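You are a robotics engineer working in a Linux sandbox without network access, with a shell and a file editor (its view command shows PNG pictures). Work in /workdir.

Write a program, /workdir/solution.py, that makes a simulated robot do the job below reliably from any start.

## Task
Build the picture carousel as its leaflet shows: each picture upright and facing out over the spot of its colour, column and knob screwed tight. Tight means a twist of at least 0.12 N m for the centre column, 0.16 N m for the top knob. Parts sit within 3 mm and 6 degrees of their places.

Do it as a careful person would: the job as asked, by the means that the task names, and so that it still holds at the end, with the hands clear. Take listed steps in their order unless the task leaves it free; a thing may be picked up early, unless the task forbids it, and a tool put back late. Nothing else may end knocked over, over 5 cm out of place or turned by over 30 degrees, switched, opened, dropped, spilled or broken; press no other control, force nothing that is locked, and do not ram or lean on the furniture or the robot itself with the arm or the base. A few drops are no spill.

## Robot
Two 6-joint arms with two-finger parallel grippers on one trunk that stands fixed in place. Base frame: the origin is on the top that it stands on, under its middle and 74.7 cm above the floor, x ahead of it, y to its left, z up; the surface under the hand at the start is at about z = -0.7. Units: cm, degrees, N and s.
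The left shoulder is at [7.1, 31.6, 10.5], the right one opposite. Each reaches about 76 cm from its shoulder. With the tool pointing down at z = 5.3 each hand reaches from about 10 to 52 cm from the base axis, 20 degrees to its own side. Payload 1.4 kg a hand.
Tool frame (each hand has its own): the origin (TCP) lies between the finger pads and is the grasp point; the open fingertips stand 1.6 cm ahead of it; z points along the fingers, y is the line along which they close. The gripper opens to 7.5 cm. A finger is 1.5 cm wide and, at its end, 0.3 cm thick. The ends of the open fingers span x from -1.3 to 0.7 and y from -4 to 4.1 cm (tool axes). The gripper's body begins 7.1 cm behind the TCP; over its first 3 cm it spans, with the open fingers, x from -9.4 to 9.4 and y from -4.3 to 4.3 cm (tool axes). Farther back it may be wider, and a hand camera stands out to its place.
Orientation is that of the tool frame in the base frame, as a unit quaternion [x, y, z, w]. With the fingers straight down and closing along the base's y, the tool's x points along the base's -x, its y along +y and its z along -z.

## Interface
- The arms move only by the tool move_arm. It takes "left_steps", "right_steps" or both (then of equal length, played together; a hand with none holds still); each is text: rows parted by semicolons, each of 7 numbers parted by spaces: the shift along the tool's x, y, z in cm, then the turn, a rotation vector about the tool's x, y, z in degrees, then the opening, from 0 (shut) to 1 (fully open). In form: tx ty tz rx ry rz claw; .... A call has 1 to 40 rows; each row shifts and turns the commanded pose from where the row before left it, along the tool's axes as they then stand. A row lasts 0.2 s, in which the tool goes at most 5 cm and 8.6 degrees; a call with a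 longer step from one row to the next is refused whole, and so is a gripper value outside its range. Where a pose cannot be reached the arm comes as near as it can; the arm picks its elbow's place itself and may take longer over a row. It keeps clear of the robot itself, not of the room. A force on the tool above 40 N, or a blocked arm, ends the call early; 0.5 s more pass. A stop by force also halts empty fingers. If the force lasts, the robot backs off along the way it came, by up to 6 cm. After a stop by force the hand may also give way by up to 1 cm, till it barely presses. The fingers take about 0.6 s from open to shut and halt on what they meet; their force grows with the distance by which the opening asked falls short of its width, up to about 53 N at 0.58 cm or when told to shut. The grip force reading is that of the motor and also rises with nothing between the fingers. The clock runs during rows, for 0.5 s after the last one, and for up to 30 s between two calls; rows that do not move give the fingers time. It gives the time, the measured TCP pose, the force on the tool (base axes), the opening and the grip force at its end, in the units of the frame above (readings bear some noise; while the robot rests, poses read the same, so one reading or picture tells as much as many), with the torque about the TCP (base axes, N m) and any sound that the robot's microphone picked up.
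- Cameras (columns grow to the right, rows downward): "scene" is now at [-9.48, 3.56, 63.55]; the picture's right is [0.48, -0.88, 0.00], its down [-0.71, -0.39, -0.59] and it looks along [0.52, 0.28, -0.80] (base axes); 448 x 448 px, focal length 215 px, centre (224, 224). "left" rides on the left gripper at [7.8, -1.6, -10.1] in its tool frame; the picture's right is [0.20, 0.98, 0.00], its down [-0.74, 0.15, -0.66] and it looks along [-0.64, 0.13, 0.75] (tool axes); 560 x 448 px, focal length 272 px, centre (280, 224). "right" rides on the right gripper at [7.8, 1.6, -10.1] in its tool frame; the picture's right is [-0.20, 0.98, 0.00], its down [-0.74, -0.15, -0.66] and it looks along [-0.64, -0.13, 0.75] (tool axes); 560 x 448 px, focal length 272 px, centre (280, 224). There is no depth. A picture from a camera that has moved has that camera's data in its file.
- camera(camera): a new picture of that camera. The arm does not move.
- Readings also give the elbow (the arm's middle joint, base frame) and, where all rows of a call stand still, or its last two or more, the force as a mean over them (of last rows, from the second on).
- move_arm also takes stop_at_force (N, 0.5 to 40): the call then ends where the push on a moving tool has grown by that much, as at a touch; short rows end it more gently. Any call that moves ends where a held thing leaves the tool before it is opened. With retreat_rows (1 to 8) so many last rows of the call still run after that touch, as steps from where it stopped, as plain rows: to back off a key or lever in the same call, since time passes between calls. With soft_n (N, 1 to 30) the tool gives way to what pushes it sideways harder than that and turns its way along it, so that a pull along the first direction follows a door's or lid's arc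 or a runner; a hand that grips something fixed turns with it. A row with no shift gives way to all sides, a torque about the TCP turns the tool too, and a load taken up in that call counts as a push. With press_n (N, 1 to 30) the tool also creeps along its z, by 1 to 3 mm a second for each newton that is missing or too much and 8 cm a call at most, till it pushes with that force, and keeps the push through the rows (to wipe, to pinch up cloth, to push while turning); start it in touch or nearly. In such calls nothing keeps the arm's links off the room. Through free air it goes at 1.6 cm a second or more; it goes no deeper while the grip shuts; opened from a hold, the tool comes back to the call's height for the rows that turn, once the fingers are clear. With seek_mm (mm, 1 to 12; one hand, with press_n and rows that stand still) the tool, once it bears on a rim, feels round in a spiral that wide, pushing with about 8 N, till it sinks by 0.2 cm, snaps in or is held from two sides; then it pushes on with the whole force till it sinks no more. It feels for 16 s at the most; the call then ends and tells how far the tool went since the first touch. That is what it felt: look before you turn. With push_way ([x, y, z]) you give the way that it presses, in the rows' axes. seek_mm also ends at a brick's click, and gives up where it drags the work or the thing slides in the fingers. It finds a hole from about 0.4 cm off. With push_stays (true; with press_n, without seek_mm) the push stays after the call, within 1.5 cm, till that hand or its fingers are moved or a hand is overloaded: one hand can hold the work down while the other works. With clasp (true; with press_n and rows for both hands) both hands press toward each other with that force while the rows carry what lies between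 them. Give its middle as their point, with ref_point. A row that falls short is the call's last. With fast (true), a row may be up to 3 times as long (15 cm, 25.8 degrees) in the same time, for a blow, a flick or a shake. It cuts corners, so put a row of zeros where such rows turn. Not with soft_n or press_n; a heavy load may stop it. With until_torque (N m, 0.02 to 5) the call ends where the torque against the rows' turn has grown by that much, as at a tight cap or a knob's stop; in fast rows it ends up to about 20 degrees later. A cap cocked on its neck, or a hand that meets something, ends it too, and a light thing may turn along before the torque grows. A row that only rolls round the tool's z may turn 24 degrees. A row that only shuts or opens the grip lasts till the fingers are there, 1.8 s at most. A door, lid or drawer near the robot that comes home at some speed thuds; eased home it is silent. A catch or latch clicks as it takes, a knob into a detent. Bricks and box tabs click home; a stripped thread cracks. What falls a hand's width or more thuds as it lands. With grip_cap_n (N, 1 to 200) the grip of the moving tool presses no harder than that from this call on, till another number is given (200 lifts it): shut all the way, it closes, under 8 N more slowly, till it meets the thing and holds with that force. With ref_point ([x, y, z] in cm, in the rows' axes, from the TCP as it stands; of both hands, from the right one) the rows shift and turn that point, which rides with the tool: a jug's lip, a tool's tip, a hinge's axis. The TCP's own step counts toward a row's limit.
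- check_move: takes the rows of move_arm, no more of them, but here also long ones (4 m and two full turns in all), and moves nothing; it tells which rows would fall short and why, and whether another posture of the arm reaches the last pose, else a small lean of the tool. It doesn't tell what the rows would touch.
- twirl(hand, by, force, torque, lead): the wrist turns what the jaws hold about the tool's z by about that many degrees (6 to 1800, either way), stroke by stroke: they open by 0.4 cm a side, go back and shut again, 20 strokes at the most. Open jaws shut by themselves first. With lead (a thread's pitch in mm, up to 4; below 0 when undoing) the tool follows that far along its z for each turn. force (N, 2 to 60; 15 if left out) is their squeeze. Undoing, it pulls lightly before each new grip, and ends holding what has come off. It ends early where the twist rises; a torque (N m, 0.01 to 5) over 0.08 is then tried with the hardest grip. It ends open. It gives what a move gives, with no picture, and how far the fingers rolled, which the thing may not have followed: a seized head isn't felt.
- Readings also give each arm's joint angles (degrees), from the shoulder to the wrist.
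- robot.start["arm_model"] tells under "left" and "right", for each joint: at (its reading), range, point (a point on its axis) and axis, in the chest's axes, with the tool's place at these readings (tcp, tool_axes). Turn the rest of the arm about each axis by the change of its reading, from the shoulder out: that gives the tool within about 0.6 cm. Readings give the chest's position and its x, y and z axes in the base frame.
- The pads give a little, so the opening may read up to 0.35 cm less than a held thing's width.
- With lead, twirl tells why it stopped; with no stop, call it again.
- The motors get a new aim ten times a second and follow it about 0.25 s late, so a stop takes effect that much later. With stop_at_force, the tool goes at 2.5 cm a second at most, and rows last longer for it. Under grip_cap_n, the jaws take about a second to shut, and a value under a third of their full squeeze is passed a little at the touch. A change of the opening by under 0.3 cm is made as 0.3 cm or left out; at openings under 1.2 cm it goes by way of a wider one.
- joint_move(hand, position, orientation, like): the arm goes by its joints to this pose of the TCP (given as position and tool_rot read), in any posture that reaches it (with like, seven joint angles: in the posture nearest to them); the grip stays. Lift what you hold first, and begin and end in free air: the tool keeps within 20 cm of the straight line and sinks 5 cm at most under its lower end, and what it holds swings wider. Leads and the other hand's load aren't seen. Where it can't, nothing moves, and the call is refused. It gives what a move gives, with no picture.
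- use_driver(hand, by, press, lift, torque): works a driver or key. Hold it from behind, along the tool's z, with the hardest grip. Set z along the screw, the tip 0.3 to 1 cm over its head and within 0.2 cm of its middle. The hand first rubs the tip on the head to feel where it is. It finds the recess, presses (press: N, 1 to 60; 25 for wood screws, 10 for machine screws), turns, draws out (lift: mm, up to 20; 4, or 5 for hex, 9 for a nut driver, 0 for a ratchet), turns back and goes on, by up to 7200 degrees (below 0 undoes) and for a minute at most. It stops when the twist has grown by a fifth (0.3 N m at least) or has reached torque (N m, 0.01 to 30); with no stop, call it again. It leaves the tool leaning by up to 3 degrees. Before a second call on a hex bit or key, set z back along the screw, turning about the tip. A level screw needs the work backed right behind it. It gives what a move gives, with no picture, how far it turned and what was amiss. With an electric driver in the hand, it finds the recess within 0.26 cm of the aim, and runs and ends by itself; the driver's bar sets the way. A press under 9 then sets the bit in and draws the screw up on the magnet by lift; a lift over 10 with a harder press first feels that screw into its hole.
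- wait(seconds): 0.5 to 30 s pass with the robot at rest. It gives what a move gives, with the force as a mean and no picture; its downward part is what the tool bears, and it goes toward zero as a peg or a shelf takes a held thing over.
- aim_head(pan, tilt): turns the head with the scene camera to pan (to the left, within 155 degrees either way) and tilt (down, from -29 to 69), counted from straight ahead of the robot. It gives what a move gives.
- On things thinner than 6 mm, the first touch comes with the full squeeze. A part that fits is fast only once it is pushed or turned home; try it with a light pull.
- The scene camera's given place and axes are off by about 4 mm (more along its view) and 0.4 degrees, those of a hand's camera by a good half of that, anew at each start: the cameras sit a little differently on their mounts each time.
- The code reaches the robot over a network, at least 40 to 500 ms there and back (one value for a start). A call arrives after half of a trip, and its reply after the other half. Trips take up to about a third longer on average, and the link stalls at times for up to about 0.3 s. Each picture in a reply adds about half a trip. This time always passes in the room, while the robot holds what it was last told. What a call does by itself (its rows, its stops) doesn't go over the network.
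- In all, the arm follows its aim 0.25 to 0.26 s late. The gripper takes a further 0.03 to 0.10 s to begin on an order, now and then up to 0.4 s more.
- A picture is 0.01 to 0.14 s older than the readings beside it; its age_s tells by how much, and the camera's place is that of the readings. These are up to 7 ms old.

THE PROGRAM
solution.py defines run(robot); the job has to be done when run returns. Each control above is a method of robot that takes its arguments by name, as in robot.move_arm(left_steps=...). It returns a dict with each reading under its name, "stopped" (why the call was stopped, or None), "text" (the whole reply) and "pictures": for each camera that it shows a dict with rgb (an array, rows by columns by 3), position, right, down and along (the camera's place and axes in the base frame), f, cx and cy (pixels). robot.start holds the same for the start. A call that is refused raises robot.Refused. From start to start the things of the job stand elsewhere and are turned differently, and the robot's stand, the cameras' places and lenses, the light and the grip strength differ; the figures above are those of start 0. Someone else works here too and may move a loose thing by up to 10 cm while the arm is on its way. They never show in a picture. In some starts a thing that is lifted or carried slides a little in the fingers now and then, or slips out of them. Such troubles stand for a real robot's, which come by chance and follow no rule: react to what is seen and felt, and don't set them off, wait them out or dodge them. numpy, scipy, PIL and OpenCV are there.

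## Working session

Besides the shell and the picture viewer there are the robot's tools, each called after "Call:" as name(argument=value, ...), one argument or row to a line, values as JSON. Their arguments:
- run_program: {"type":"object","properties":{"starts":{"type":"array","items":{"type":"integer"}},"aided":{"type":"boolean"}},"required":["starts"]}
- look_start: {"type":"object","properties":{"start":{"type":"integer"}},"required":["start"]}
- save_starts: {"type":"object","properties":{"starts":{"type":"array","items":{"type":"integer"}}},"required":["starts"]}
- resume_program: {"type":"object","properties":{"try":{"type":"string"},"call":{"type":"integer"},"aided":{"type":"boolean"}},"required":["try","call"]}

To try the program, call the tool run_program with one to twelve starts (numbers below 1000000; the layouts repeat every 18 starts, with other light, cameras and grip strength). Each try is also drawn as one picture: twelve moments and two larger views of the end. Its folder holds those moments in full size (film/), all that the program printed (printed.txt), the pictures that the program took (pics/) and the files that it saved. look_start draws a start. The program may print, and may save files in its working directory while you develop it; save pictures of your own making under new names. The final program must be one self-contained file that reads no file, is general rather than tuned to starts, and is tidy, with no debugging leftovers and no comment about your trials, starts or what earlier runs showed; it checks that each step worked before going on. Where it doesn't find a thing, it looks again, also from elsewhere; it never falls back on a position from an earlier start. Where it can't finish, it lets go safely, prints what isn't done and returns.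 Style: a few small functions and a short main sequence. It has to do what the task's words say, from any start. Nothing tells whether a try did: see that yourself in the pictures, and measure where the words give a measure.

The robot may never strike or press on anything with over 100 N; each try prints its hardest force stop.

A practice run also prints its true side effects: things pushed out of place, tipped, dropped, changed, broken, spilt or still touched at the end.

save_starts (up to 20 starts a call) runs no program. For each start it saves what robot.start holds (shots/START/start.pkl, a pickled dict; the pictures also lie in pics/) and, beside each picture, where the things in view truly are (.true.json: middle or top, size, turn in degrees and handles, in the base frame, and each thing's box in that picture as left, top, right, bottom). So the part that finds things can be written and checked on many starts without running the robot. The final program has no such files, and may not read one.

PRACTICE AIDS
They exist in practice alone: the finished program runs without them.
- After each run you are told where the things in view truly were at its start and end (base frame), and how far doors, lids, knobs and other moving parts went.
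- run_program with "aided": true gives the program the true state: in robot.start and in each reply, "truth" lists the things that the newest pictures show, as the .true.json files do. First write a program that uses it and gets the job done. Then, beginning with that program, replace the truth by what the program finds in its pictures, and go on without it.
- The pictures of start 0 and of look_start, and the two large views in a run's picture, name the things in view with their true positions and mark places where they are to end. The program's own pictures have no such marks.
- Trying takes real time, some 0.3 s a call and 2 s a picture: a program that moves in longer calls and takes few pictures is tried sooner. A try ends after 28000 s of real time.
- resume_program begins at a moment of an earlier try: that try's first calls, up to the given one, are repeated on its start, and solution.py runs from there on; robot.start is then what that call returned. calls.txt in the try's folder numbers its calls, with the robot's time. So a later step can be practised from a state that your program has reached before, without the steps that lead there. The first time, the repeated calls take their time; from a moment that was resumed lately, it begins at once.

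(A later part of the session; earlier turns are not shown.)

View /workdir/v/m.png

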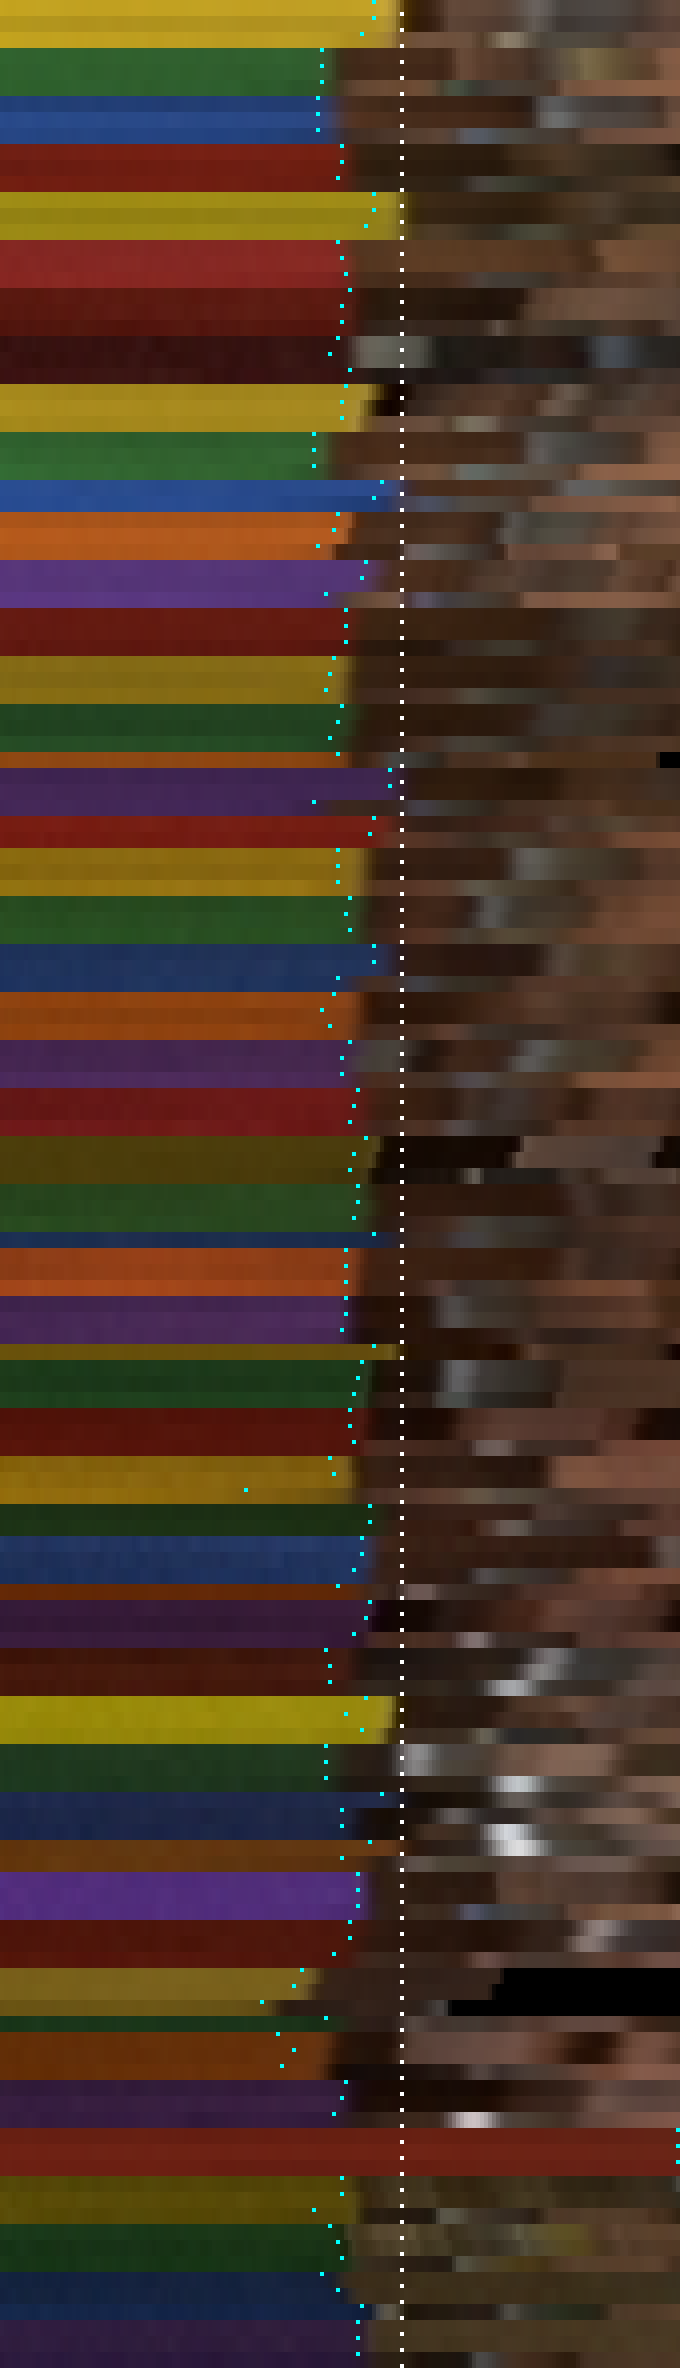

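```bash
cd /workdir; wc -l src/*.py; cat src/g_hand.py
```

```text
  129 src/a_math.py
   59 src/b_shape.py
   36 src/c_parts.py
  236 src/d_see.py
  171 src/e_arm.py
  309 src/f_cell.py
  261 src/g_hand.py
  389 src/h_job.py
 1590 total
# ---------------------------------------------------------------- taking and placing

# For each part: its width in the fingers, the height of the fingertips on it, the length of finger that
# touches it, and the directions from which it can be taken.
GRIPS = {"glide": (1.4, 0.45, 0.65, range(0, 360, 15)), "turntable": (2.8, 1.75, 1.4, range(0, 360, 15)),
         "column": (2.2, 4.7, 2.0, range(0, 360, 45)), "post": (1.9, 7.6, 2.0, range(0, 360, 60)),
         "picture": (0.3, 6.4, 2.2, (90, 270)), "roof": (2.7, 0.8, 1.0, range(30, 360, 60)),
         "collar": (2.1, 0.15, 0.7, range(0, 360, 15)), "knob": (2.6, 0.4, 1.4, range(0, 360, 15))}
SUBSETS = np.array([joints for joints in np.ndindex(2, 1, 2, 2, 2, 2)][1:], bool)


def pad_of(part):
    """The point between the fingers, in the tool's frame, that holds this part."""
    length = GRIPS[part.name][2]
    return np.array([0.1 - 0.17 * length, 0, 1.55 - length / 2])


def grasp_of(part, direction, pitch):
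    """The pose of the tool on the part, with the fingers closing along this direction."""
    _, tips, length, _ = GRIPS[part.name]
    height = tips + length / 2 * np.cos(np.radians(pitch)) + 0.4 * abs(np.sin(np.radians(pitch)))
    return shift(0, 0, height) @ rot("z", direction - 90) @ rot("y", 180 - pitch) @ shift(*-pad_of(part))


def gap_for(part):
    return GRIPS[part.name][0] + 1.7


def overlap(part):
    """How far the fingers reach down over the part."""
    return part.shape.edges[:, 0, 2].max() - GRIPS[part.name][1]


def crowding(bench, arm, q, part):
    """A cost for bringing the hand down to these joint angles so close to other things that it may brush them."""
    way = lifted(arm, q, [0.9 * (GRIPS[part.name][1] < 2), 3, 6])
    gaps = gap_for(part), 0.7 * GRIPS[part.name][0]
    lack = 0.15 - min(bench.clearance(arm, way, gap, part.family() + [bench.other(arm)]).min() for gap in gaps)
    return 0 if lack < 0 else 5 + 20 * lack if lack < 0.9 else np.inf


def plan(bench, part, seats, depth):
    """The cheapest way to bring the part into one of the seats: cost, arm, grasp and the seat's number."""
    direction, pitch = np.reshape(np.meshgrid(GRIPS[part.name][3], np.arange(-30, 70, 2.5 if part.shape is PICTURE else 5)), (2, -1))
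    grasps, plans, holders = grasp_of(part, direction, pitch), [], [arm for arm in bench.arms if arm.held is part]
    if holders:
        grasps, pitch = inv(part.pose()) @ holders[0].pose()[None], 0
    starts, ends = part.pose() @ grasps, seats[:, None] @ grasps
    for arm in holders or bench.arms:
        take, give, above = arm.solve(starts), arm.solve(ends), arm.solve(shift(0, 0, max(depth, min(overlap(part), 3))) @ ends)
        cost = effort(take) + np.maximum(effort(give), effort(above)) + ((pitch - 8) / 25) ** 2
        if part.shape is PICTURE:  # the arm is most exact across its own plane
            cost += (give[..., 5] / 18) ** 2
        cost += 4 * blindness(bench, arm, shift(0, 0, 2) @ starts, apply(part.pose(), at_height(ring(4, 1), GRIPS[part.name][1])), [part])
        for row, seat in zip(cost, shift(0, 0, depth + 0.1) @ seats):
            row += 3 * blindness(bench, arm, shift(0, 0, 1) @ seat @ grasps, apply(seat, at_height(ring(4, 1), 0)), [part])
        checked_take, checked_give = np.zeros(len(grasps), bool), np.zeros(cost.shape, bool)
        while np.isfinite(cost.min()):
            seat, grasp = np.unravel_index(cost.argmin(), cost.shape)
            if not checked_take[grasp]:
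                cost[:, grasp] += crowding(bench, arm, take[grasp], part)
                checked_take[grasp] = True
            elif not checked_give[seat, grasp]:
                alike = norm(give - give[seat, grasp], axis=-1) < 1
                cost[alike] += crowding(bench, arm, give[seat, grasp], part)
                checked_give |= alike
            else:
                plans.append((cost[seat, grasp], arm, grasps[grasp], seat))
                break
    return min(plans, key=lambda option: option[0], default=None)


def landing(arm, target, point, tolerance):
    """Where the shoulder alone would set a point of the tool down, compared with its place at the target.

    Gives the joint angles there, the miss in units of the tolerance, and the best changes of the other joints.
    The tolerance is given along the pads, across them and upward.
    """
    q, wanted = arm.q.copy(), apply(target, point)[0]
    for _ in range(4):
        place = apply(arm.pose(q), point)[0]
        ways = arm.joint_twists(q, place)
        q[1] += (wanted[2] - place[2]) / ways[2, 1]
    scale = adjoint(rot("z", 90 - yaw_of(target @ rot("z", 90)))) / np.c_[tolerance]
    miss = scale @ np.r_[wanted - place, to_twist(target @ inv(arm.pose(q)))[3:]]
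    ways = scale @ (ways - np.outer(ways[:, 1], ways[2] / ways[2, 1]))
    steps = np.linalg.pinv(ways * SUBSETS[:, None]) @ miss * SUBSETS
    risk = ((miss - steps @ ways.T) ** 2).sum(1) + 0.15 * SUBSETS @ (norm(ways, axis=0) * SCATTER) ** 2
    risk += 10 * (((miss - steps @ ways.T) ** 2).sum(1) > 0.7)
    return q, norm(miss), steps[risk.argmin()]


def line_up(arm, sight, height, tolerance):
    """Hovers so that lowering the shoulder alone hits the target. `sight` looks and gives target and point."""
    for attempt in range(6):
        target, point = sight()
        for trims in range(5):
            q, miss, steps = landing(arm, target, point, tolerance)
            above = apply(arm.pose(arm.q + steps), point)[0, 2] - apply(target, point)[0, 2]
            high = abs(above - height - 0.2) > 0.6
            if miss < (0.8 if trims else 1 + 0.2 * attempt) and not high:
                break
            arm.trim(lifted(arm, arm.q + steps, (height - above) * high), (steps != 0) | (SHOULDER * high > 0))
        if trims == 0:
            return q
    raise Trouble("the " + arm.name + " hand could not be lined up")


def is_gripped(arm, part):
    return arm.gap > 0.1 and abs(arm.gap - GRIPS[part.name][0]) < 0.3


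def grip(arm, part):
    """Shuts the fingers on the part and checks that it is between them."""
    arm.open(0)
    if not is_gripped(arm, part):
        raise Missing(part)


def track(view, part):
    """Fits a part where it should be; if it fits clearly better nearby, it has been pushed or has slid there."""
    if part.parent and not isinstance(part.parent, Part):
        frame, margin = part.parent, 0.3 if part.shape is GLIDE else 0.04 if part.shape.period else 0.1
        upsets = [([0.02, 0, 0.02, 0.1, 0.3, 0.1], 0, 1), ([0.3, 0, 0.6, 0.5, 6, 1], margin, 1), ([0.5, 0, 1, 1, 14, 8], margin + 0.08, 0.6)]
    else:
        frame, loose = part, not part.parent or part.parent.shape is TRAY
        upsets = [(sliding(0.05, 1.5), 0, 1), (sliding(0.6 if part.parent else 1.2, 8), 0.12, 0.7),
                  (sliding(4, 8 * bool(part.shape.period)), 0.22, 0.5 * loose)]
    best, likeliest, covariance = 0.32, upsets[0][0], part.belief.covariance.copy()
    for doubt, margin, enough in upsets:
        frame.loosen(doubt)
        if best < enough and (score := view.match(part)[0] - margin) > best:
            best, likeliest = score, doubt
        part.belief.covariance = covariance.copy()
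    frame.loosen(likeliest)
    return view.fit(part, 0.33)


def reach(bench, arm, part, grasp):
    """Brings the fingers round the part, steering by the hand's camera, and shuts them."""
    def sight():
        view, before = bench.look(arm), part.local
        if part.parent and not track(view, part.parent) and view.match(part)[0] < 0.6:
            raise Missing(part.parent)
        if not track(view, part):
            raise Missing(part)
        for twin in bench.parts:  # a search may have come upon one of the same kind
            if twin is not part and twin.shape is part.shape and norm((twin.pose() - part.pose())[:3, 3]) < 1:
                twin.local = before
        return part.pose() @ grasp, pad_of(part)

    arm.opening = FULL_GAP * 0.75
    bench.travel(arm, lifted(arm, arm.solve(part.pose() @ grasp), overlap(part) + 3))
    q = line_up(arm, sight, overlap(part) + 1.2, [0.15, 0.15, 1, 2.5, 2.5, 2.5 if len(GRIPS[part.name][3]) < 9 else 10])
    arm.open(gap_for(part))
    for _ in range(5):
        arm.trim(q, SHOULDER > 0)
        if abs(arm.pose()[2, 3] - arm.pose(q)[2, 3]) < 0.2 * GRIPS[part.name][2]:
            break
    view = bench.look(arm)
    for thing in filter(None, (part.parent, part)):
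        view.fit(thing)
    grip(arm, part)


def hold(arm, part):
    """From here on the part rides with the hand, whose fingers have centred and squared it."""
    arm.held, arm.in_step, part.origin = part, False, (part.parent, part.local, part.pose())
    arm.grip.put(arm, shift(*pad_of(part)), [0.06, 0.04, 0.06, 0.7, 2, 1.5])
    pads, directions = inv(part.pose()) @ arm.grip.pose(), np.array(GRIPS[part.name][3])
    closing = yaw_of(pads @ rot("z", 90))
    square = rot("z", (directions[abs(wrap(directions - closing)).argmin()] if len(directions) < 9 else closing) - 90)
    pads = inv(square) @ pads
    pads = square @ shift(pads[0, 3], 0, pads[2, 3]) @ rot("y", np.degrees(np.arctan2(pads[0, 2], pads[2, 2])))
    part.put(arm.grip, inv(pads), np.zeros(6))


def straight(arm, motion):
    """Joint angles along a straight motion of the tool, which leans outward where wrist or elbow near their stops."""
    twist = to_twist(inv(arm.pose()) @ motion @ arm.pose())
    poses = arm.pose() @ np.array([to_pose(share * twist) for share in np.linspace(0, 1, int(norm(twist[:3]) / 1.5) + 2)[1:]])
    axis = arm.joint_twists(arm.q, np.zeros(3))[3:, 3]
    for _ in range(12):
        q = arm.solve(poses)
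        lean = np.maximum(q[:, 3] - HIGHEST[3] - 1, LOWEST[2] - q[:, 2]).clip(0) / 3
        poses[:, :3, :3] = Rotation.from_rotvec(np.outer(-lean, axis), degrees=True).as_matrix() @ poses[:, :3, :3]
    return list(q)


def watch(bench, arm, base):
    """Measures the held part and, unless that hides it, the base."""
    view = bench.look(arm)
    if len(view.visible_edges(base)) > 20 and not track(view, base):
        raise Missing(base)
    if not is_gripped(arm, arm.held) or not track(view, arm.held) and arm.held.shape.period:
        raise Trouble(f"the {arm.held.name} has slipped")
    return view


def offer(bench, arm, base, mouth, tolerance, amend=lambda view: np.eye(4)):
    """Lines the held part's underside up over this pose on the base. Gives the joint angles at the touch."""
    def sight():
        amendment = amend(watch(bench, arm, base))
        in_hand = inv(arm.pose()) @ arm.held.pose()
        return base.pose() @ mouth @ amendment @ inv(in_hand), in_hand[:3, 3]

    return line_up(arm, sight, 1.0, tolerance)


def height_over(part, pose):
    return (inv(pose) @ part.pose())[2, 3]


def feel(arm, mouth, depth):
    """Drags the held part to and fro across the mouth with a light push. Tells whether it sank in by this depth."""
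    part, drag = arm.held, 0.8
    for spot in ring(13, 0.3)[np.arange(0, 49, 7) % 13]:
        height = height_over(part, mouth)
        if height < -depth:
            break
        goal = mouth @ shift(*spot, min(height, 0.1) - 0.25)
        way, q = unit((goal - part.pose())[:3, 3] * [1, 1, 0]), arm.solve(goal @ inv(part.pose()) @ arm.pose())
        aim = q + arm.strain(q, goal[:3, 3], drag * way - 1.3 * UP) + 0.8 * STICTION * np.clip((q - arm.q) / 0.2, -1, 1)
        arm.send(np.linspace(arm.aim, aim, 4)[1:])
        drag = np.clip(drag + 1.3 * (goal - part.pose())[:3, 3] @ way, 0, 2.5)
    return height_over(part, mouth) < -depth


def dip(arm, q, depth):
    """Lowers the shoulder alone, bit by bit, to this depth under q or till the held part bears on something."""
    push = arm.strain(q, arm.pose(q)[:3, 3], -1.5 * UP)
    for sink in np.linspace(0, depth, int(depth / 0.45) + 2)[1:]:
        aim, height = np.where(SHOULDER, lifted(arm, q, -sink) + arm.lag + push, arm.steady()), arm.pose()[2, 3]
        arm.send([arm.steady(), aim, aim], 0.1)
        skid = (arm.pose(q) @ inv(arm.pose()) @ arm.held.pose() - arm.held.pose())[:2, 3]
        if arm.pose()[2, 3] > height - 0.12 or norm(skid) > 0.35 + 0.2 * sink:
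            return


def touch(part, base, rim):
    """Tells the filter that the held part rests at the height of this pose on the base."""
    base.loosen([0, 0, 0.15, 0, 0, 0])
    part.parent.loosen([0.1, 0, 0.1, 0, 0, 0])
    jacobian = (adjoint(inv(part.pose())) @ (part.jacobian() - base.jacobian()))[2:3]
    spread = jacobian @ part.belief.covariance @ jacobian.T
    part.belief.update([-height_over(part, base.pose() @ rim)], np.eye(1) / 0.03 ** 2, jacobian, spread)


def press(arm, force, rounds=2):
    """Pushes straight down with this force, while all joints are rocked out of their friction."""
    middle = arm.q + arm.strain(arm.q, arm.pose()[:3, 3], -force * UP)
    signs = np.array([[1, 1, -1, 1, 1, 1], [-1, 1, -1, 1, -1, -1], [-1, -1, 1, -1, -1, 1], [1, -1, 1, -1, 1, -1]] * rounds)
    arm.send([(arm.aim + middle) / 2, middle] + [middle + STICTION * sign for sign in signs] + [middle] * 2)


def let_go(arm, part):
    arm.held, arm.in_step = None, False
    arm.send([arm.q] * 2)
    arm.open(gap_for(part))
    way = straight(arm, shift(0, 0, overlap(part) + 0.5))
    arm.move(way + [lifted(arm, way[-1], 2)], 0.4)
```

```bash
cd /workdir; cat src/h_job.py
```

```text
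# ---------------------------------------------------------------- trying again

def write_off(arm):
    """Notes that the held part has left the fingers: it fell back where it was taken from, or lies under the hand."""
    part, arm.held = arm.held, None
    parent, local, pose = part.origin
    if norm((part.pose() - pose)[:2, 3]) < 1:
        part.put(parent, local, standing(0.3, 3))
    else:
        part.put(None, level(part.pose(), 0), standing(2, part.shape.period / 4))
    return part


def withdraw(arm):
    """Draws the hand straight up. Gives the part that it has lost, if any."""
    lost = write_off(arm) if arm.held and not is_gripped(arm, arm.held) else None
    if not arm.held:
        arm.open(max(arm.opening, min(arm.gap + 1.7, FULL_GAP)))
    arm.move(straight(arm, shift(0, 0, np.clip(24 - arm.pose()[2, 3], 0.1, 11))), 0.3)
    if not arm.in_step:
        arm.get_in_step()
    return lost


def recover(bench, missing):
    """Draws the hands back, and looks where everything is now."""
    for arm in bench.arms:
        missing = withdraw(arm) or missing
    for arm in sorted(bench.arms, key=lambda arm: bool(arm.held)):
        bench.park(arm)
    view = bench.overview()
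    for part in bench.looks:
        if not part.parent and part is not bench.column:
            track(view, part)
    if missing in bench.looks:
        if not locate(bench, missing) and missing.pose()[2, 3] < 1:
            find(bench, missing)
    elif missing and not missing.shape.period:
        parent, local = missing.parent, missing.local
        if not seek(bench, missing):
            missing.put(parent, local, standing(1, 0))


def confirm(bench, part):
    if not locate(bench, part):
        raise Missing(part)


def persist(action, bench, *arguments):
    """Does the action; where it meets trouble, recovers and tries again."""
    for _ in range(4):
        try:
            return action(bench, *arguments)
        except Trouble as trouble:
            print(f"Trying again, since {trouble}.")
            with suppress(Trouble):
                recover(bench, trouble.part)
    return action(bench, *arguments)


# ---------------------------------------------------------------- joining parts

# For each part: how deep it goes into its seat, how far it is first dipped in, the height above which it
# is taken to rest on the rim, how exactly it has to be turned, and the push that seats it.
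Fit = namedtuple("Fit", "depth lead rim turn push")
FITS = {"glide": Fit(0.8, 0.3, -0.05, 20, 0), "turntable": Fit(0.65, 0.65, -0.32, 20, 6), "column": Fit(0.4, 0.4, 0.15, 20, 4),
        "post": Fit(1.0, 1.0, -0.1, 2, 8), "picture": Fit(8.7, 1.3, -0.75, 1.3, 3), "roof": Fit(3.45, 1.3, -0.65, 2, 8),
        "collar": Fit(1.65, 1.2, -0.6, 20, 2), "knob": Fit(0.4, 0.4, 0.15, 20, 4)}
NUDGED = [0.08, 0, 0.12, 0, 1, 0]
ANY_TURN = rot("z", np.arange(0, 360, 15))


def choose(bench, part, seats, depth):
    """Settles on arm, grasp and seat, and gets the other arm out of the way."""
    choice = plan(bench, part, seats, depth)
    if not choice:
        raise Trouble(f"the {part.name} is out of reach")
    bench.park(bench.other(choice[1]))
    return choice[1:]


def fetch(bench, part, base, seats):
    """Takes the part and carries it over the handiest of the seats. Gives the arm and that seat."""
    depth = FITS[part.name].depth
    arm, grasp, number = choose(bench, part, base.pose() @ seats, depth)
    if not arm.held:
        rise = depth + 1 if part.parent is base else 2
        reach(bench, arm, part, grasp)
        hold(arm, part)
        arm.move(straight(arm, shift(0, 0, rise)), 0.4)
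        track(bench.look(arm), part)
    for aside in (4, 0) if part in (bench.turntable, bench.roof) else (0,):  # a plate hides what lies right under it
        pose = base.pose() @ shift(0, 0, depth) @ seats[number] @ inv(part.pose()) @ arm.pose()
        bench.travel(arm, lifted(arm, arm.solve(pose @ rot("y", -aside) @ shift(-aside)), 3))
        watch(bench, arm, base)
    return arm, seats[number]


def enter(bench, arm, base, mouth):
    """Feels the held part into the mouth of its seat."""
    part, fit = arm.held, FITS[arm.held.name]
    if part in (bench.column, bench.knob):  # they sink in so little that the height of the stud has to be felt first
        dip(arm, offer(bench, arm, base, shift(0.65) @ mouth, [0.2, 0.2, 1, 2, 2, fit.turn]), 1.0)
        if height_over(part, base.pose() @ mouth) < -0.85:
            raise Missing(base)
        touch(part, base, mouth)
        arm.move([lifted(arm, arm.q, 1.5)], 0.3)
    for _ in range(7):
        dip(arm, offer(bench, arm, base, mouth, [0.12, 0.12, 1, 2, 2, fit.turn]), fit.lead)
        if height_over(part, base.pose() @ mouth) > fit.rim:
            touch(part, base, mouth)
        if feel(arm, base.pose() @ mouth, fit.lead / 2):
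            return
        arm.move([lifted(arm, arm.q, 1.5)], 0.3)
        arm.grip.loosen(NUDGED)
    raise Trouble(f"the {part.name} does not go in")


def set_in(bench, arm, base, seat):
    """Enters the held part into its seat and pushes it home."""
    part, fit = arm.held, FITS[arm.held.name]
    enter(bench, arm, base, shift(0, 0, fit.depth) @ seat)
    if fit.depth > 1:
        arm.move(straight(arm, base.pose() @ seat @ inv(part.pose())), 0.2)
    for force in fit.push * np.array([1, 1.4, 1.8]) if fit.push else []:
        press(arm, force)
        if height_over(part, base.pose() @ seat) < 0.2:
            return
    if fit.push and height_over(part, base.pose() @ seat) > 0.5:
        raise Trouble(f"the {part.name} does not go home")


def mount(bench, part, base, seats):
    """Brings the part into a seat, lets it go and checks that it sits there."""
    arm, seat = fetch(bench, part, base, seats)
    set_in(bench, arm, base, seat)
    part.put(base, seat, standing(0.03, 0.5))
    let_go(arm, part)
    view = bench.look(arm)
    track(view, base)
    part.loosen([0.05, 0.05, 0.8, 1, 1, 1])
    if not view.fit(part, 0.33):
        raise Missing(part)
    if height_over(part, base.pose() @ seat) > 0.5:
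        raise Trouble(f"the {part.name} stands too high")


def post_tops(bench, view, seat, lean):
    """Measures how the loose posts beside a picture's seat lean. Gives the places of their tops, seen from the seat."""
    tops = []
    for post in sorted(bench.posts, key=lambda post: norm((post.local - seat)[:3, 3]))[:2]:
        upright = level(post.local, 0.75)
        post.put(bench.turntable, upright, [0, 0, 0, lean, lean, 0.3])
        view.fit(post, 0.33)
        tops.append(tuple(apply(inv(seat) @ post.local, 9.7 * UP)[0, :2]))
        post.put(bench.turntable, upright, np.zeros(6))
    return np.array(sorted(tops))


def slide_down(bench, arm, seat):
    """Slides the held picture down its grooves. Tells whether it has come all the way."""
    def lean_of_mouth(view):
        one, other = post_tops(bench, view, seat, 2.5)[:, 1]
        return shift(0, (one + other) / 2) @ rot("z", np.degrees((other - one) / SOCKETS[0, 0]))

    table, picture, fit = bench.turntable, arm.held, FITS["picture"]
    mouth = shift(0, 0, fit.depth) @ seat
    dip(arm, offer(bench, arm, table, mouth, [0.17, 0.08, 1, 2, 2, fit.turn], lean_of_mouth), fit.lead)
    if height_over(picture, table.pose() @ mouth) > fit.rim:
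        return False
    arm.move(straight(arm, table.pose() @ shift(0, 0, 4) @ seat @ inv(picture.pose())), 0.2)
    track(bench.look(arm), table)
    arm.move(straight(arm, table.pose() @ seat @ inv(picture.pose())), 0.2)
    press(arm, fit.push)
    return height_over(picture, table.pose() @ seat) < 0.6


def slot(bench, picture, seat):
    """Brings the picture into its seat between two posts. An edge that has missed its groove spreads them."""
    table = bench.turntable
    arm, _ = fetch(bench, picture, table, seat[None])
    for _ in range(6):
        if slide_down(bench, arm, seat):
            break
        arm.move(straight(arm, shift(0, 0, FITS["picture"].depth + 1.3 - height_over(picture, table.pose() @ seat))), 0.25)
        arm.grip.loosen(NUDGED)
    else:
        raise Trouble("the picture does not go in")
    picture.put(table, seat, standing(0.03, 0.5))
    let_go(arm, picture)
    track(view := bench.look(arm), table)
    if np.ptp(post_tops(bench, view, seat, 4)[:, 0]) > SOCKETS[0, 0] + 0.7:
        picture.loosen([0.1, 0.3, 0.6, 2, 2, 4])
        raise Trouble("the picture is wedged")


def arc(bench, arm, pose):
    """Joint angles that turn the held part clockwise at this pose, in steps of 7.5 degrees as far as the arm can.

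    Gives the whole arc and its rest from here on.
    """
    grasp = inv(arm.held.pose()) @ arm.pose()
    q = arm.solve(pose @ rot("z", np.arange(180, -181, -7.5)) @ grasp)
    free = np.isfinite(effort(q)) & (bench.clearance(arm, q - SHOULDER, gap_for(arm.held)) > 0.1)
    first, last = 24 - np.argmin([*free[23::-1], False]), 24 + np.argmin([*free[25:], False])
    return q[first + (last - first) % 6:last + 1], q[24:last + 1]


def stroke(arm, way, force):
    """Turns the held part along the way with a growing push. Gives the twist against the turn at its end."""
    centre, forces = arm.held.pose()[:3, 3], np.interp(np.arange(len(way)) - len(way), [-9, -5], [min(10, force), force])
    goals = [q + arm.strain(q, centre, -push * UP) for q, push in zip(way, forces)]
    arm.move(goals[:-5:2] + goals[-5:], 2)
    return arm.reply[arm.name + "_torque"][2]


def tighten(arm, way, tight):
    """Turns the held part till it is tight. The push on it brakes the turntable, which slips before the thread can strip."""
    part, twists, rise, force = arm.held, [], 0, 150 * tight + 8
    while len(twists) < 3 or rise < 1.4 * tight:
        if len(twists) * len(way) * 7.5 > 3600:
            raise Trouble(f"the {part.name} does not get tight")
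        arm.send([arm.q] * 2)
        arm.open(gap_for(part) + 0.4)
        arm.move(way[::-3], 3)
        grip(arm, part)
        twists.append(stroke(arm, way, force))
        rise = twists[-1] - min(np.median(twists[:4]), 0.11)
        if rise > 0.08 and arm.reply[arm.name + "_contact_force"][2] < 31:
            force += 3
    arm.send([arm.q] * 2)


def screw(bench, part, start, home, tight):
    """Sets the part on its stud, unless it is there already, and screws it tight."""
    table = bench.turntable
    if part.parent is table:
        arm, grasp, _ = choose(bench, part, part.pose()[None], 0)
        reach(bench, arm, part, grasp)
        seat = level(part.local, start)
        hold(arm, part)
    else:
        arm, seat = fetch(bench, part, table, shift(0, 0, start) @ ANY_TURN)
        set_in(bench, arm, table, seat)
    try:
        whole, rest = arc(bench, arm, table.pose() @ level(seat, home))
        stroke(arm, rest, 3)
        tighten(arm, whole, tight)
    finally:
        table.loosen(sliding(0.1, 18))
        track(bench.look(arm), table)
        part.put(table, shift(0, 0, home) @ rot("z", yaw_of(inv(table.pose()) @ part.pose())), standing(0.02, 2))
        let_go(arm, part)


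def turn_table(bench, heading):
    """Turns the turntable by its column to this heading."""
    column, table = bench.column, bench.turntable
    for count in range(int(abs(wrap(heading - yaw_of(table.pose()))) / 100) + 1, 0, -1):
        turns = rot("z", np.linspace(0, wrap(heading - yaw_of(table.pose())) / count, 15))
        arm, grasp, _ = choose(bench, column, column.pose() @ turns[-1:], 0)
        reach(bench, arm, column, grasp)
        arm.move([q + arm.strain(q, column.pose()[:3, 3], -3 * UP) for q in arm.solve(column.pose() @ turns @ grasp)])
        table.local = table.local @ turns[-1]
        table.loosen(sliding(0.1, 4))
        let_go(arm, column)
        track(bench.look(arm), table)


def tell_colours(bench, part, patches):
    """For each colour, the number of the patch on the part that has it."""
    hues = np.full(len(patches), np.nan)
    for view in inspect(bench, part):
        if track(view, part):
            hues = np.where(np.isnan(hues), [view.hue(apply(part.pose(), patch)) for patch in patches], hues)
            misfit = np.nan_to_num(wrap(np.subtract.outer(list(COLOURS.values()), hues))) ** 2
            rows, numbers = linear_sum_assignment(misfit)
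            if not np.isnan(hues).any() and misfit[rows, numbers].max() < 50 ** 2:
                return dict(zip(COLOURS, numbers))
    raise Missing(part)


# ---------------------------------------------------------------- the leaflet's steps

def get_ready(bench):
    persist(survey, bench)
    for arm in bench.arms:
        persist(calibrate, bench, arm)


def fit_glides(bench):
    persist(confirm, bench, bench.foot)
    for glide, pocket in zip(bench.glides, POCKETS):
        persist(mount, bench, glide, bench.foot, shift(*pocket, 1.2) @ ANY_TURN)


def fit_turntable(bench):
    persist(mount, bench, bench.turntable, bench.foot, shift(0, 0, 2.3) @ ANY_TURN)
    bench.turntable.put(None, level(bench.turntable.pose(), 2.3), standing(0.1, 1))
    bench.foot.put(bench.turntable, shift(0, 0, -2.3), standing(0.03, 0))


def fit_column(bench):
    persist(confirm, bench, bench.column)
    persist(screw, bench, bench.column, 4.1, 3.5, 0.12)


def fit_posts(bench):
    def distance(pose):
        return norm((pose - bench.arms[0].base.pose())[:2, 3])

    sockets = [rot("z", 60 * k) @ shift(SOCKETS[0, 0], 0, 0.75) for k in range(6)]
    sockets.sort(key=lambda socket: -distance(bench.turntable.pose() @ socket))
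    for post, socket in zip(sorted(bench.posts, key=lambda post: distance(post.pose())), sockets):
        persist(mount, bench, post, bench.turntable, socket @ rot("z", np.arange(0, 360, 120)))


def fit_pictures(bench):
    table, border = bench.turntable, np.array([(x, -0.15, 8.35) for x in np.linspace(-2.4, 2.4, 9)])
    spots = persist(tell_colours, bench, table, [at_height(ring(5, 0.2, 0, spot), 1.75) for spot in SPOTS])
    pictures = persist(tell_colours, bench, bench.picture_rack, [apply(picture.local, border) for picture in bench.pictures])
    for colour in COLOURS:
        picture = bench.pictures[pictures[colour]]
        seat = rot("z", 120 + 60 * spots[colour]) @ shift(0, -5.72, 1.75)
        costs = {turn: choice[0] + 0.6 * (turn != 0) + abs(turn) / 400 for turn in range(-165, 181, 15)
                 if (choice := plan_turned(bench, picture, seat, turn))}
        turn = min(costs, key=costs.get, default=0)
        if turn:
            persist(turn_table, bench, yaw_of(table.pose()) + turn)
        persist(slot, bench, picture, seat)


def plan_turned(bench, picture, seat, turn):
    table, pose = bench.turntable, bench.turntable.local
    table.local = pose @ rot("z", turn)
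    choice = plan(bench, picture, table.pose() @ seat[None], FITS["picture"].depth)
    table.local = pose
    return choice


def fit_roof(bench):
    persist(mount, bench, bench.roof, bench.turntable, shift(0, 0, 10.5) @ rot("z", np.arange(0, 360, 60)))


def fit_collar(bench):
    persist(mount, bench, bench.collar, bench.turntable, shift(0, 0, 12.3) @ ANY_TURN)


def fit_knob(bench):
    persist(screw, bench, bench.knob, 13.6, 13.15, 0.16)


def put_down(bench, arm):
    """Sets the held part down on the nearest free patch of the table."""
    part, base = arm.held, arm.base.pose()
    grasp, bottom = inv(part.pose()) @ arm.pose(), inv(base) @ level(part.pose(), 0.2)
    turn, out = np.reshape(np.meshgrid(sorted(range(-90, 91, 10), key=abs), range(-20, 11, 5), indexing="ij"), (2, -1))
    poses = base @ rot("z", turn) @ shift(*np.outer(unit(bottom[:3, 3]), out)) @ bottom
    q = arm.solve(poses @ grasp)
    free = np.isfinite(effort(q)) & (bench.clearance(arm, q - 3 * SHOULDER, 4, loaded=True) > 0.5)
    free &= (poses[:, 0, 3] > 12) & bench.has_room(bench.foot, poses[:, :3, 3])
    for goal in q[free]:
        if bench.route(arm, lifted(arm, goal, 4)):
            bench.travel(arm, lifted(arm, goal, 4))
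            arm.move([goal], 0.2)
            break
    let_go(arm, part)
    part.put(None, level(part.pose(), 0), standing(1, 5))


def run(robot):
    bench = Bench(robot)
    steps = {"survey": get_ready, "glides": fit_glides, "turntable": fit_turntable, "column": fit_column, "posts": fit_posts,
             "pictures": fit_pictures, "roof": fit_roof, "collar": fit_collar, "knob": fit_knob}
    try:
        for name, step in list(steps.items()):
            step(bench)
            del steps[name]
        print("The carousel is built.")
    except Trouble as trouble:
        print(f"Giving up, since {trouble}. Not done: {', '.join(steps)}.")
    for arm in bench.arms:
        with suppress(Trouble):
            withdraw(arm)
            if arm.held:
                put_down(bench, arm)
            bench.park(arm)
```

```bash
cd /workdir; cat src/a_math.py src/b_shape.py src/c_parts.py
```

```text
"""Builds the picture carousel with two arms.

All parts are known shapes whose edges are fitted in the pictures. One Kalman filter holds their
poses together with the errors of the arms and cameras. Lengths are in cm, angles in degrees, and
z = 0 is the table top.
"""
from collections import namedtuple
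from contextlib import suppress
from itertools import islice

import cv2
import numpy as np
from numpy.linalg import inv, norm
from scipy.optimize import linear_sum_assignment
from scipy.spatial import ConvexHull
from scipy.spatial.transform import Rotation


class Trouble(Exception):
    """A step did not work out."""
    part = None


class Missing(Trouble):
    def __init__(self, part):
        super().__init__(f"the {part.name} is not where it was")
        self.part = part


# ---------------------------------------------------------------- poses

def rot(axis, degrees):
    angle = np.radians(degrees)
    i, j = {"x": (1, 2), "y": (2, 0), "z": (0, 1)}[axis]
    pose = np.zeros(np.shape(angle) + (4, 4)) + np.eye(4)
    pose[..., i, i] = pose[..., j, j] = np.cos(angle)
    pose[..., j, i], pose[..., i, j] = np.sin(angle), -np.sin(angle)
    return pose


def shift(x=0.0, y=0.0, z=0.0):
    place = np.stack(np.broadcast_arrays(x, y, z), -1)
    pose = np.zeros(place.shape[:-1] + (4, 4)) + np.eye(4)
    pose[..., :3, 3] = place
    return pose


def to_pose(twist):
    pose = shift(*twist[:3])
    pose[:3, :3] = Rotation.from_rotvec(twist[3:], degrees=True).as_matrix()
    return pose


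def to_twist(pose):
    return np.r_[pose[:3, 3], Rotation.from_matrix(pose[:3, :3]).as_rotvec(degrees=True)]


def adjoint(pose):
    """Carries a small twist from the frame at `pose` to the frame that `pose` is given in."""
    turn = pose[:3, :3]
    return np.block([[turn, np.radians(np.cross(pose[:3, 3], turn.T).T)], [np.zeros((3, 3)), turn]])


def apply(pose, points):
    return points @ np.swapaxes(pose[..., :3, :3], -1, -2) + pose[..., None, :3, 3]


def yaw_of(pose):
    return np.degrees(np.arctan2(pose[..., 1, 0], pose[..., 0, 0]))


def tilt_of(pose):
    return np.degrees(np.arccos(np.clip(pose[..., 2, 2], -1, 1)))


def wrap(angle, period=360):
    return (angle + period / 2) % period - period / 2


def unit(vectors):
    return vectors / (norm(vectors, axis=-1, keepdims=True) + 1e-12)


# ---------------------------------------------------------------- arm kinematics, from the arm's own base

TOOL = shift(16.63, 0, -4.4) @ rot("y", 90)
LINK_MASSES = [(0, (0, 0, 0)), (1.4, (0, 0, 13)), (1.0, (12, 0, 5)), (0.45, (5, 0, 2)), (0.4, (1, 0, 0)), (0.7, (6, 0, -4))]


def links(side, q):
    """The frame and the axis of each joint."""
    chain = [((0, 0, 10.5), "z", -side, 0), ((2, 0, 0), "y", 1, 0), ((0, 0, 26.4), "y", 1, 90),
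             ((24.5, 0, 6), "y", 1, 0), ((7.4, 0, 0), "z", side, 90), ((0, 0, 0), "x", -side, 0)]
    frame, result = np.eye(4), []
    for j, (offset, axis, sign, zero) in enumerate(chain):
        frame = frame @ shift(*offset) @ rot(axis, sign * (q[..., j] - zero))
        result.append((frame, sign * frame[..., :3, "xyz".index(axis)]))
    return result


def forward(side, q):
    return links(side, q)[-1][0] @ TOOL


def inverse(side, pose):
    """Joint angles for a tool pose; where it is out of reach the elbow comes out straight."""
    wrist = pose @ inv(TOOL)
    x, y, z = np.moveaxis(wrist[..., :3, 3], -1, 0)
    heading = np.arctan2(y, x)
    turn = rot("z", -np.degrees(heading)) @ wrist
    pitch = np.arctan2(-turn[..., 2, 0], turn[..., 0, 0])
    out, up = np.hypot(x, y) - 2 - 7.4 * np.cos(pitch), z - 10.5 + 7.4 * np.sin(pitch)
    upper, fore = 26.4, np.hypot(24.5, 6)
    bend = np.arccos(np.clip((out ** 2 + up ** 2 - upper ** 2 - fore ** 2) / (2 * upper * fore), -1, 1))
    shoulder = np.arctan2(out, up) - np.arctan2(fore * np.sin(bend), upper + fore * np.cos(bend))
    elbow = bend + np.arctan2(6, 24.5)
    swing = np.pi / 2 + side * np.arcsin(np.clip(turn[..., 1, 0], -1, 1))
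    roll = side * np.arctan2(turn[..., 1, 2], turn[..., 1, 1])
    return np.degrees(np.stack([-side * heading, shoulder, elbow, pitch + np.pi / 2 - shoulder - elbow, swing, roll], -1))


def gravity_torques(side, q):
    mass, moment, torques = 0, 0, []
    for (frame, axis), (kilos, centre) in zip(links(side, q)[::-1], LINK_MASSES[::-1]):
        mass, moment = mass + kilos, moment + kilos * (frame @ [*centre, 1])[..., :3]
        torques.append((np.cross(moment - mass * frame[..., :3, 3], [0, 0, -0.0981]) * axis).sum(-1))
    return np.stack(torques[::-1], -1)


# ---------------------------------------------------------------- shapes

def ring(count, radius, phase=0.0, centre=(0, 0)):
    angle = np.radians(phase + np.arange(count) * 360 / count)
    return np.c_[np.cos(angle), np.sin(angle)] * radius + centre


def oblong(length, width):
    return np.array([[1, 1], [-1, 1], [-1, -1], [1, -1]]) * [length / 2, width / 2]


def at_height(outline, z):
    return np.c_[outline, np.full(len(outline), z)]


def solid(corners):
    """The planes of a convex body, always sixteen of them."""
    planes = ConvexHull(corners).equations
    return np.resize(planes[np.unique(planes.round(4) + 0.0, axis=0, return_index=True)[1]], (16, 4))


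def distance_to(solids, points):
    """About how far each point lies outside the nearest of the solids."""
    heights = points @ solids[..., :3].reshape(-1, 3).T + solids[..., 3].ravel()
    return heights.reshape(*points.shape[:-1], -1, 16).max(-1).min(-1)


class Shape:
    """Convex solids, and samples of their edges: point, direction and the normals of both faces."""

    def __init__(self, period, step=0.5):
        self.period, self.step = period, step
        self.edges, self.solids = np.zeros((0, 4, 3)), np.zeros((0, 16, 4))

    def line(self, a, b, one, other):
        count = max(1, int(norm(b - a) / self.step))
        samples = [[a + (b - a) * (i + 0.7) / (count + 0.4), unit(b - a), one, other] for i in range(count)]
        self.edges = np.concatenate([self.edges, samples])

    def marks(self, outlines, z):
        for outline in outlines:
            corners = at_height(outline, z)
            for a, b in zip(corners, np.roll(corners, -1, 0)):
                self.line(a, b, UP, UP)
        return self

    def prism(self, outline, bottom, top):
        corners, rise = at_height(outline, bottom), UP * (top - bottom)
        normals = unit(np.cross(np.roll(corners, -1, 0) - corners, UP))
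        for a, b, normal, before in zip(corners, np.roll(corners, -1, 0), normals, np.roll(normals, 1, 0)):
            self.line(a, b, normal, -UP)
            self.line(a + rise, b + rise, normal, UP)
            self.line(a, a + rise, normal, before)
        coarse = corners[::-(-len(corners) // 14)]
        self.solids = np.concatenate([self.solids, [solid(np.r_[coarse, coarse + rise])]])
        return self


UP = np.array([0.0, 0.0, 1.0])
COLOURS = {"red": 0, "yellow": 50, "green": 125, "blue": 220, "orange": 25, "purple": 278}  # hues, in the spots' order
SOCKETS, SPOTS, POCKETS = ring(6, 6.61), ring(6, 6.57, 30), ring(3, 4.2)

FOOT = Shape(120).prism(ring(48, 5.99), 0, 2.0).prism(ring(10, 0.4), 2.0, 2.9).marks([ring(14, 0.77, 0, c) for c in POCKETS], 2.0)
GLIDE = Shape(0).prism(ring(14, 0.7), 0.08, 1.02)
TURNTABLE = (Shape(60).prism(ring(6, 8.3), 0, 1.75).prism(ring(24, 1.39), 1.75, 3.5).prism(ring(10, 0.33), 3.5, 4.45)
             .marks([ring(3, 0.92, 180 + 60 * k, c) for k, c in enumerate(SOCKETS)] + [ring(10, 0.53, 0, c) for c in SPOTS], 1.75))
COLUMN = Shape(45, 0.4).prism(ring(8, 1.2, 22.5), 0, 6.95).prism(ring(10, 0.38), 6.95, 10.32)
POST = Shape(120).prism(ring(6, 1.097, 30), 1.02, 9.68).prism(ring(10, 0.13), 9.68, 10.33)
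for face in at_height(ring(3, 1), 0):
    for lip in (0.95 * face + 0.19 * np.cross(UP, face), 0.95 * face - 0.19 * np.cross(UP, face)):
        POST.line(lip + 1.3 * UP, lip + 9 * UP, face, face)
PICTURE = Shape(360).prism(oblong(5.6, 0.3), 0, 8.6)  # it faces along its -y
ROOF = (Shape(60).prism(ring(6, 8.3), 0, 0.6).prism(ring(24, 1.48), 0.6, 1.8)
        .marks([ring(10, 0.39, 0, c) for c in SOCKETS], 0.6).marks([ring(10, 0.42)], 1.8))
COLLAR = Shape(0).prism(ring(20, 1.1), 0, 0.9).marks([ring(10, 0.45)], 0.9)
KNOB = Shape(0).prism(ring(24, 1.28), 0, 1.85)
HOLES, SLOTS = [(x, y) for x in (-2.4, 2.4) for y in (-4.8, 0, 4.8)], [(x, y) for x in (-6.2, 0, 6.2) for y in (-4.4, 4.4)]
POST_RACK = Shape(180, 0.75).prism(oblong(10, 15), 0, 1.6).marks([oblong(1.53, 1.53) + hole for hole in HOLES], 1.6)
PICTURE_RACK = Shape(180, 0.8).prism(oblong(16, 17), 0, 1.6).marks([oblong(0.4, 5.8) + slot for slot in SLOTS], 1.6)
TRAY = Shape(180, 0.8).marks([np.concatenate([ring(12, 1.1, 90 * k, c)[:4] for k, c in enumerate(oblong(6.4, 19.7))])], 0.85)
TRAY.solids = Shape(0).prism(oblong(8.4, 21.7), 0, 0.4).solids
LEAFLET = Shape(360, 1.0).prism(oblong(0.4, 42), 0.3, 30)

OPEN_FINGERS = Shape(0, 0.2)  # their outline, in the tool's frame
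for mirror in ([1, 1, 1], [1, -1, 1]):
    corners = np.array([(0.63, 5.89, -4.3), (0.67, 4.53, -1.17), (0.68, 4.03, 1.54), (0.68, 3.75, 1.54), (-0.55, 3.8, 1.62),
                        (-3.93, 3.64, -3.63)]) * mirror
    for a, b in zip(corners, corners[1:]):
        OPEN_FINGERS.line(a, b, -UP, -UP)
FINGER = np.array([solid([(x, y, z) for z, xs, ys in sections for x in xs for y in ys]) for sections in (
    [(1.7, (-0.6, 0.8), (-0.08, 0.4)), (-1.3, (-2.7, 0.9), (0.0, 0.85))],
    [(-1.3, (-2.7, 0.9), (0.0, 0.9)), (-7.0, (-8.5, 1.3), (0.2, 3.3))])])
PALM = np.array([solid([(x, y, z) for x in (-9.4, 0.6) for y in (-6, 6) for z in (-6.3, -25)])])
```

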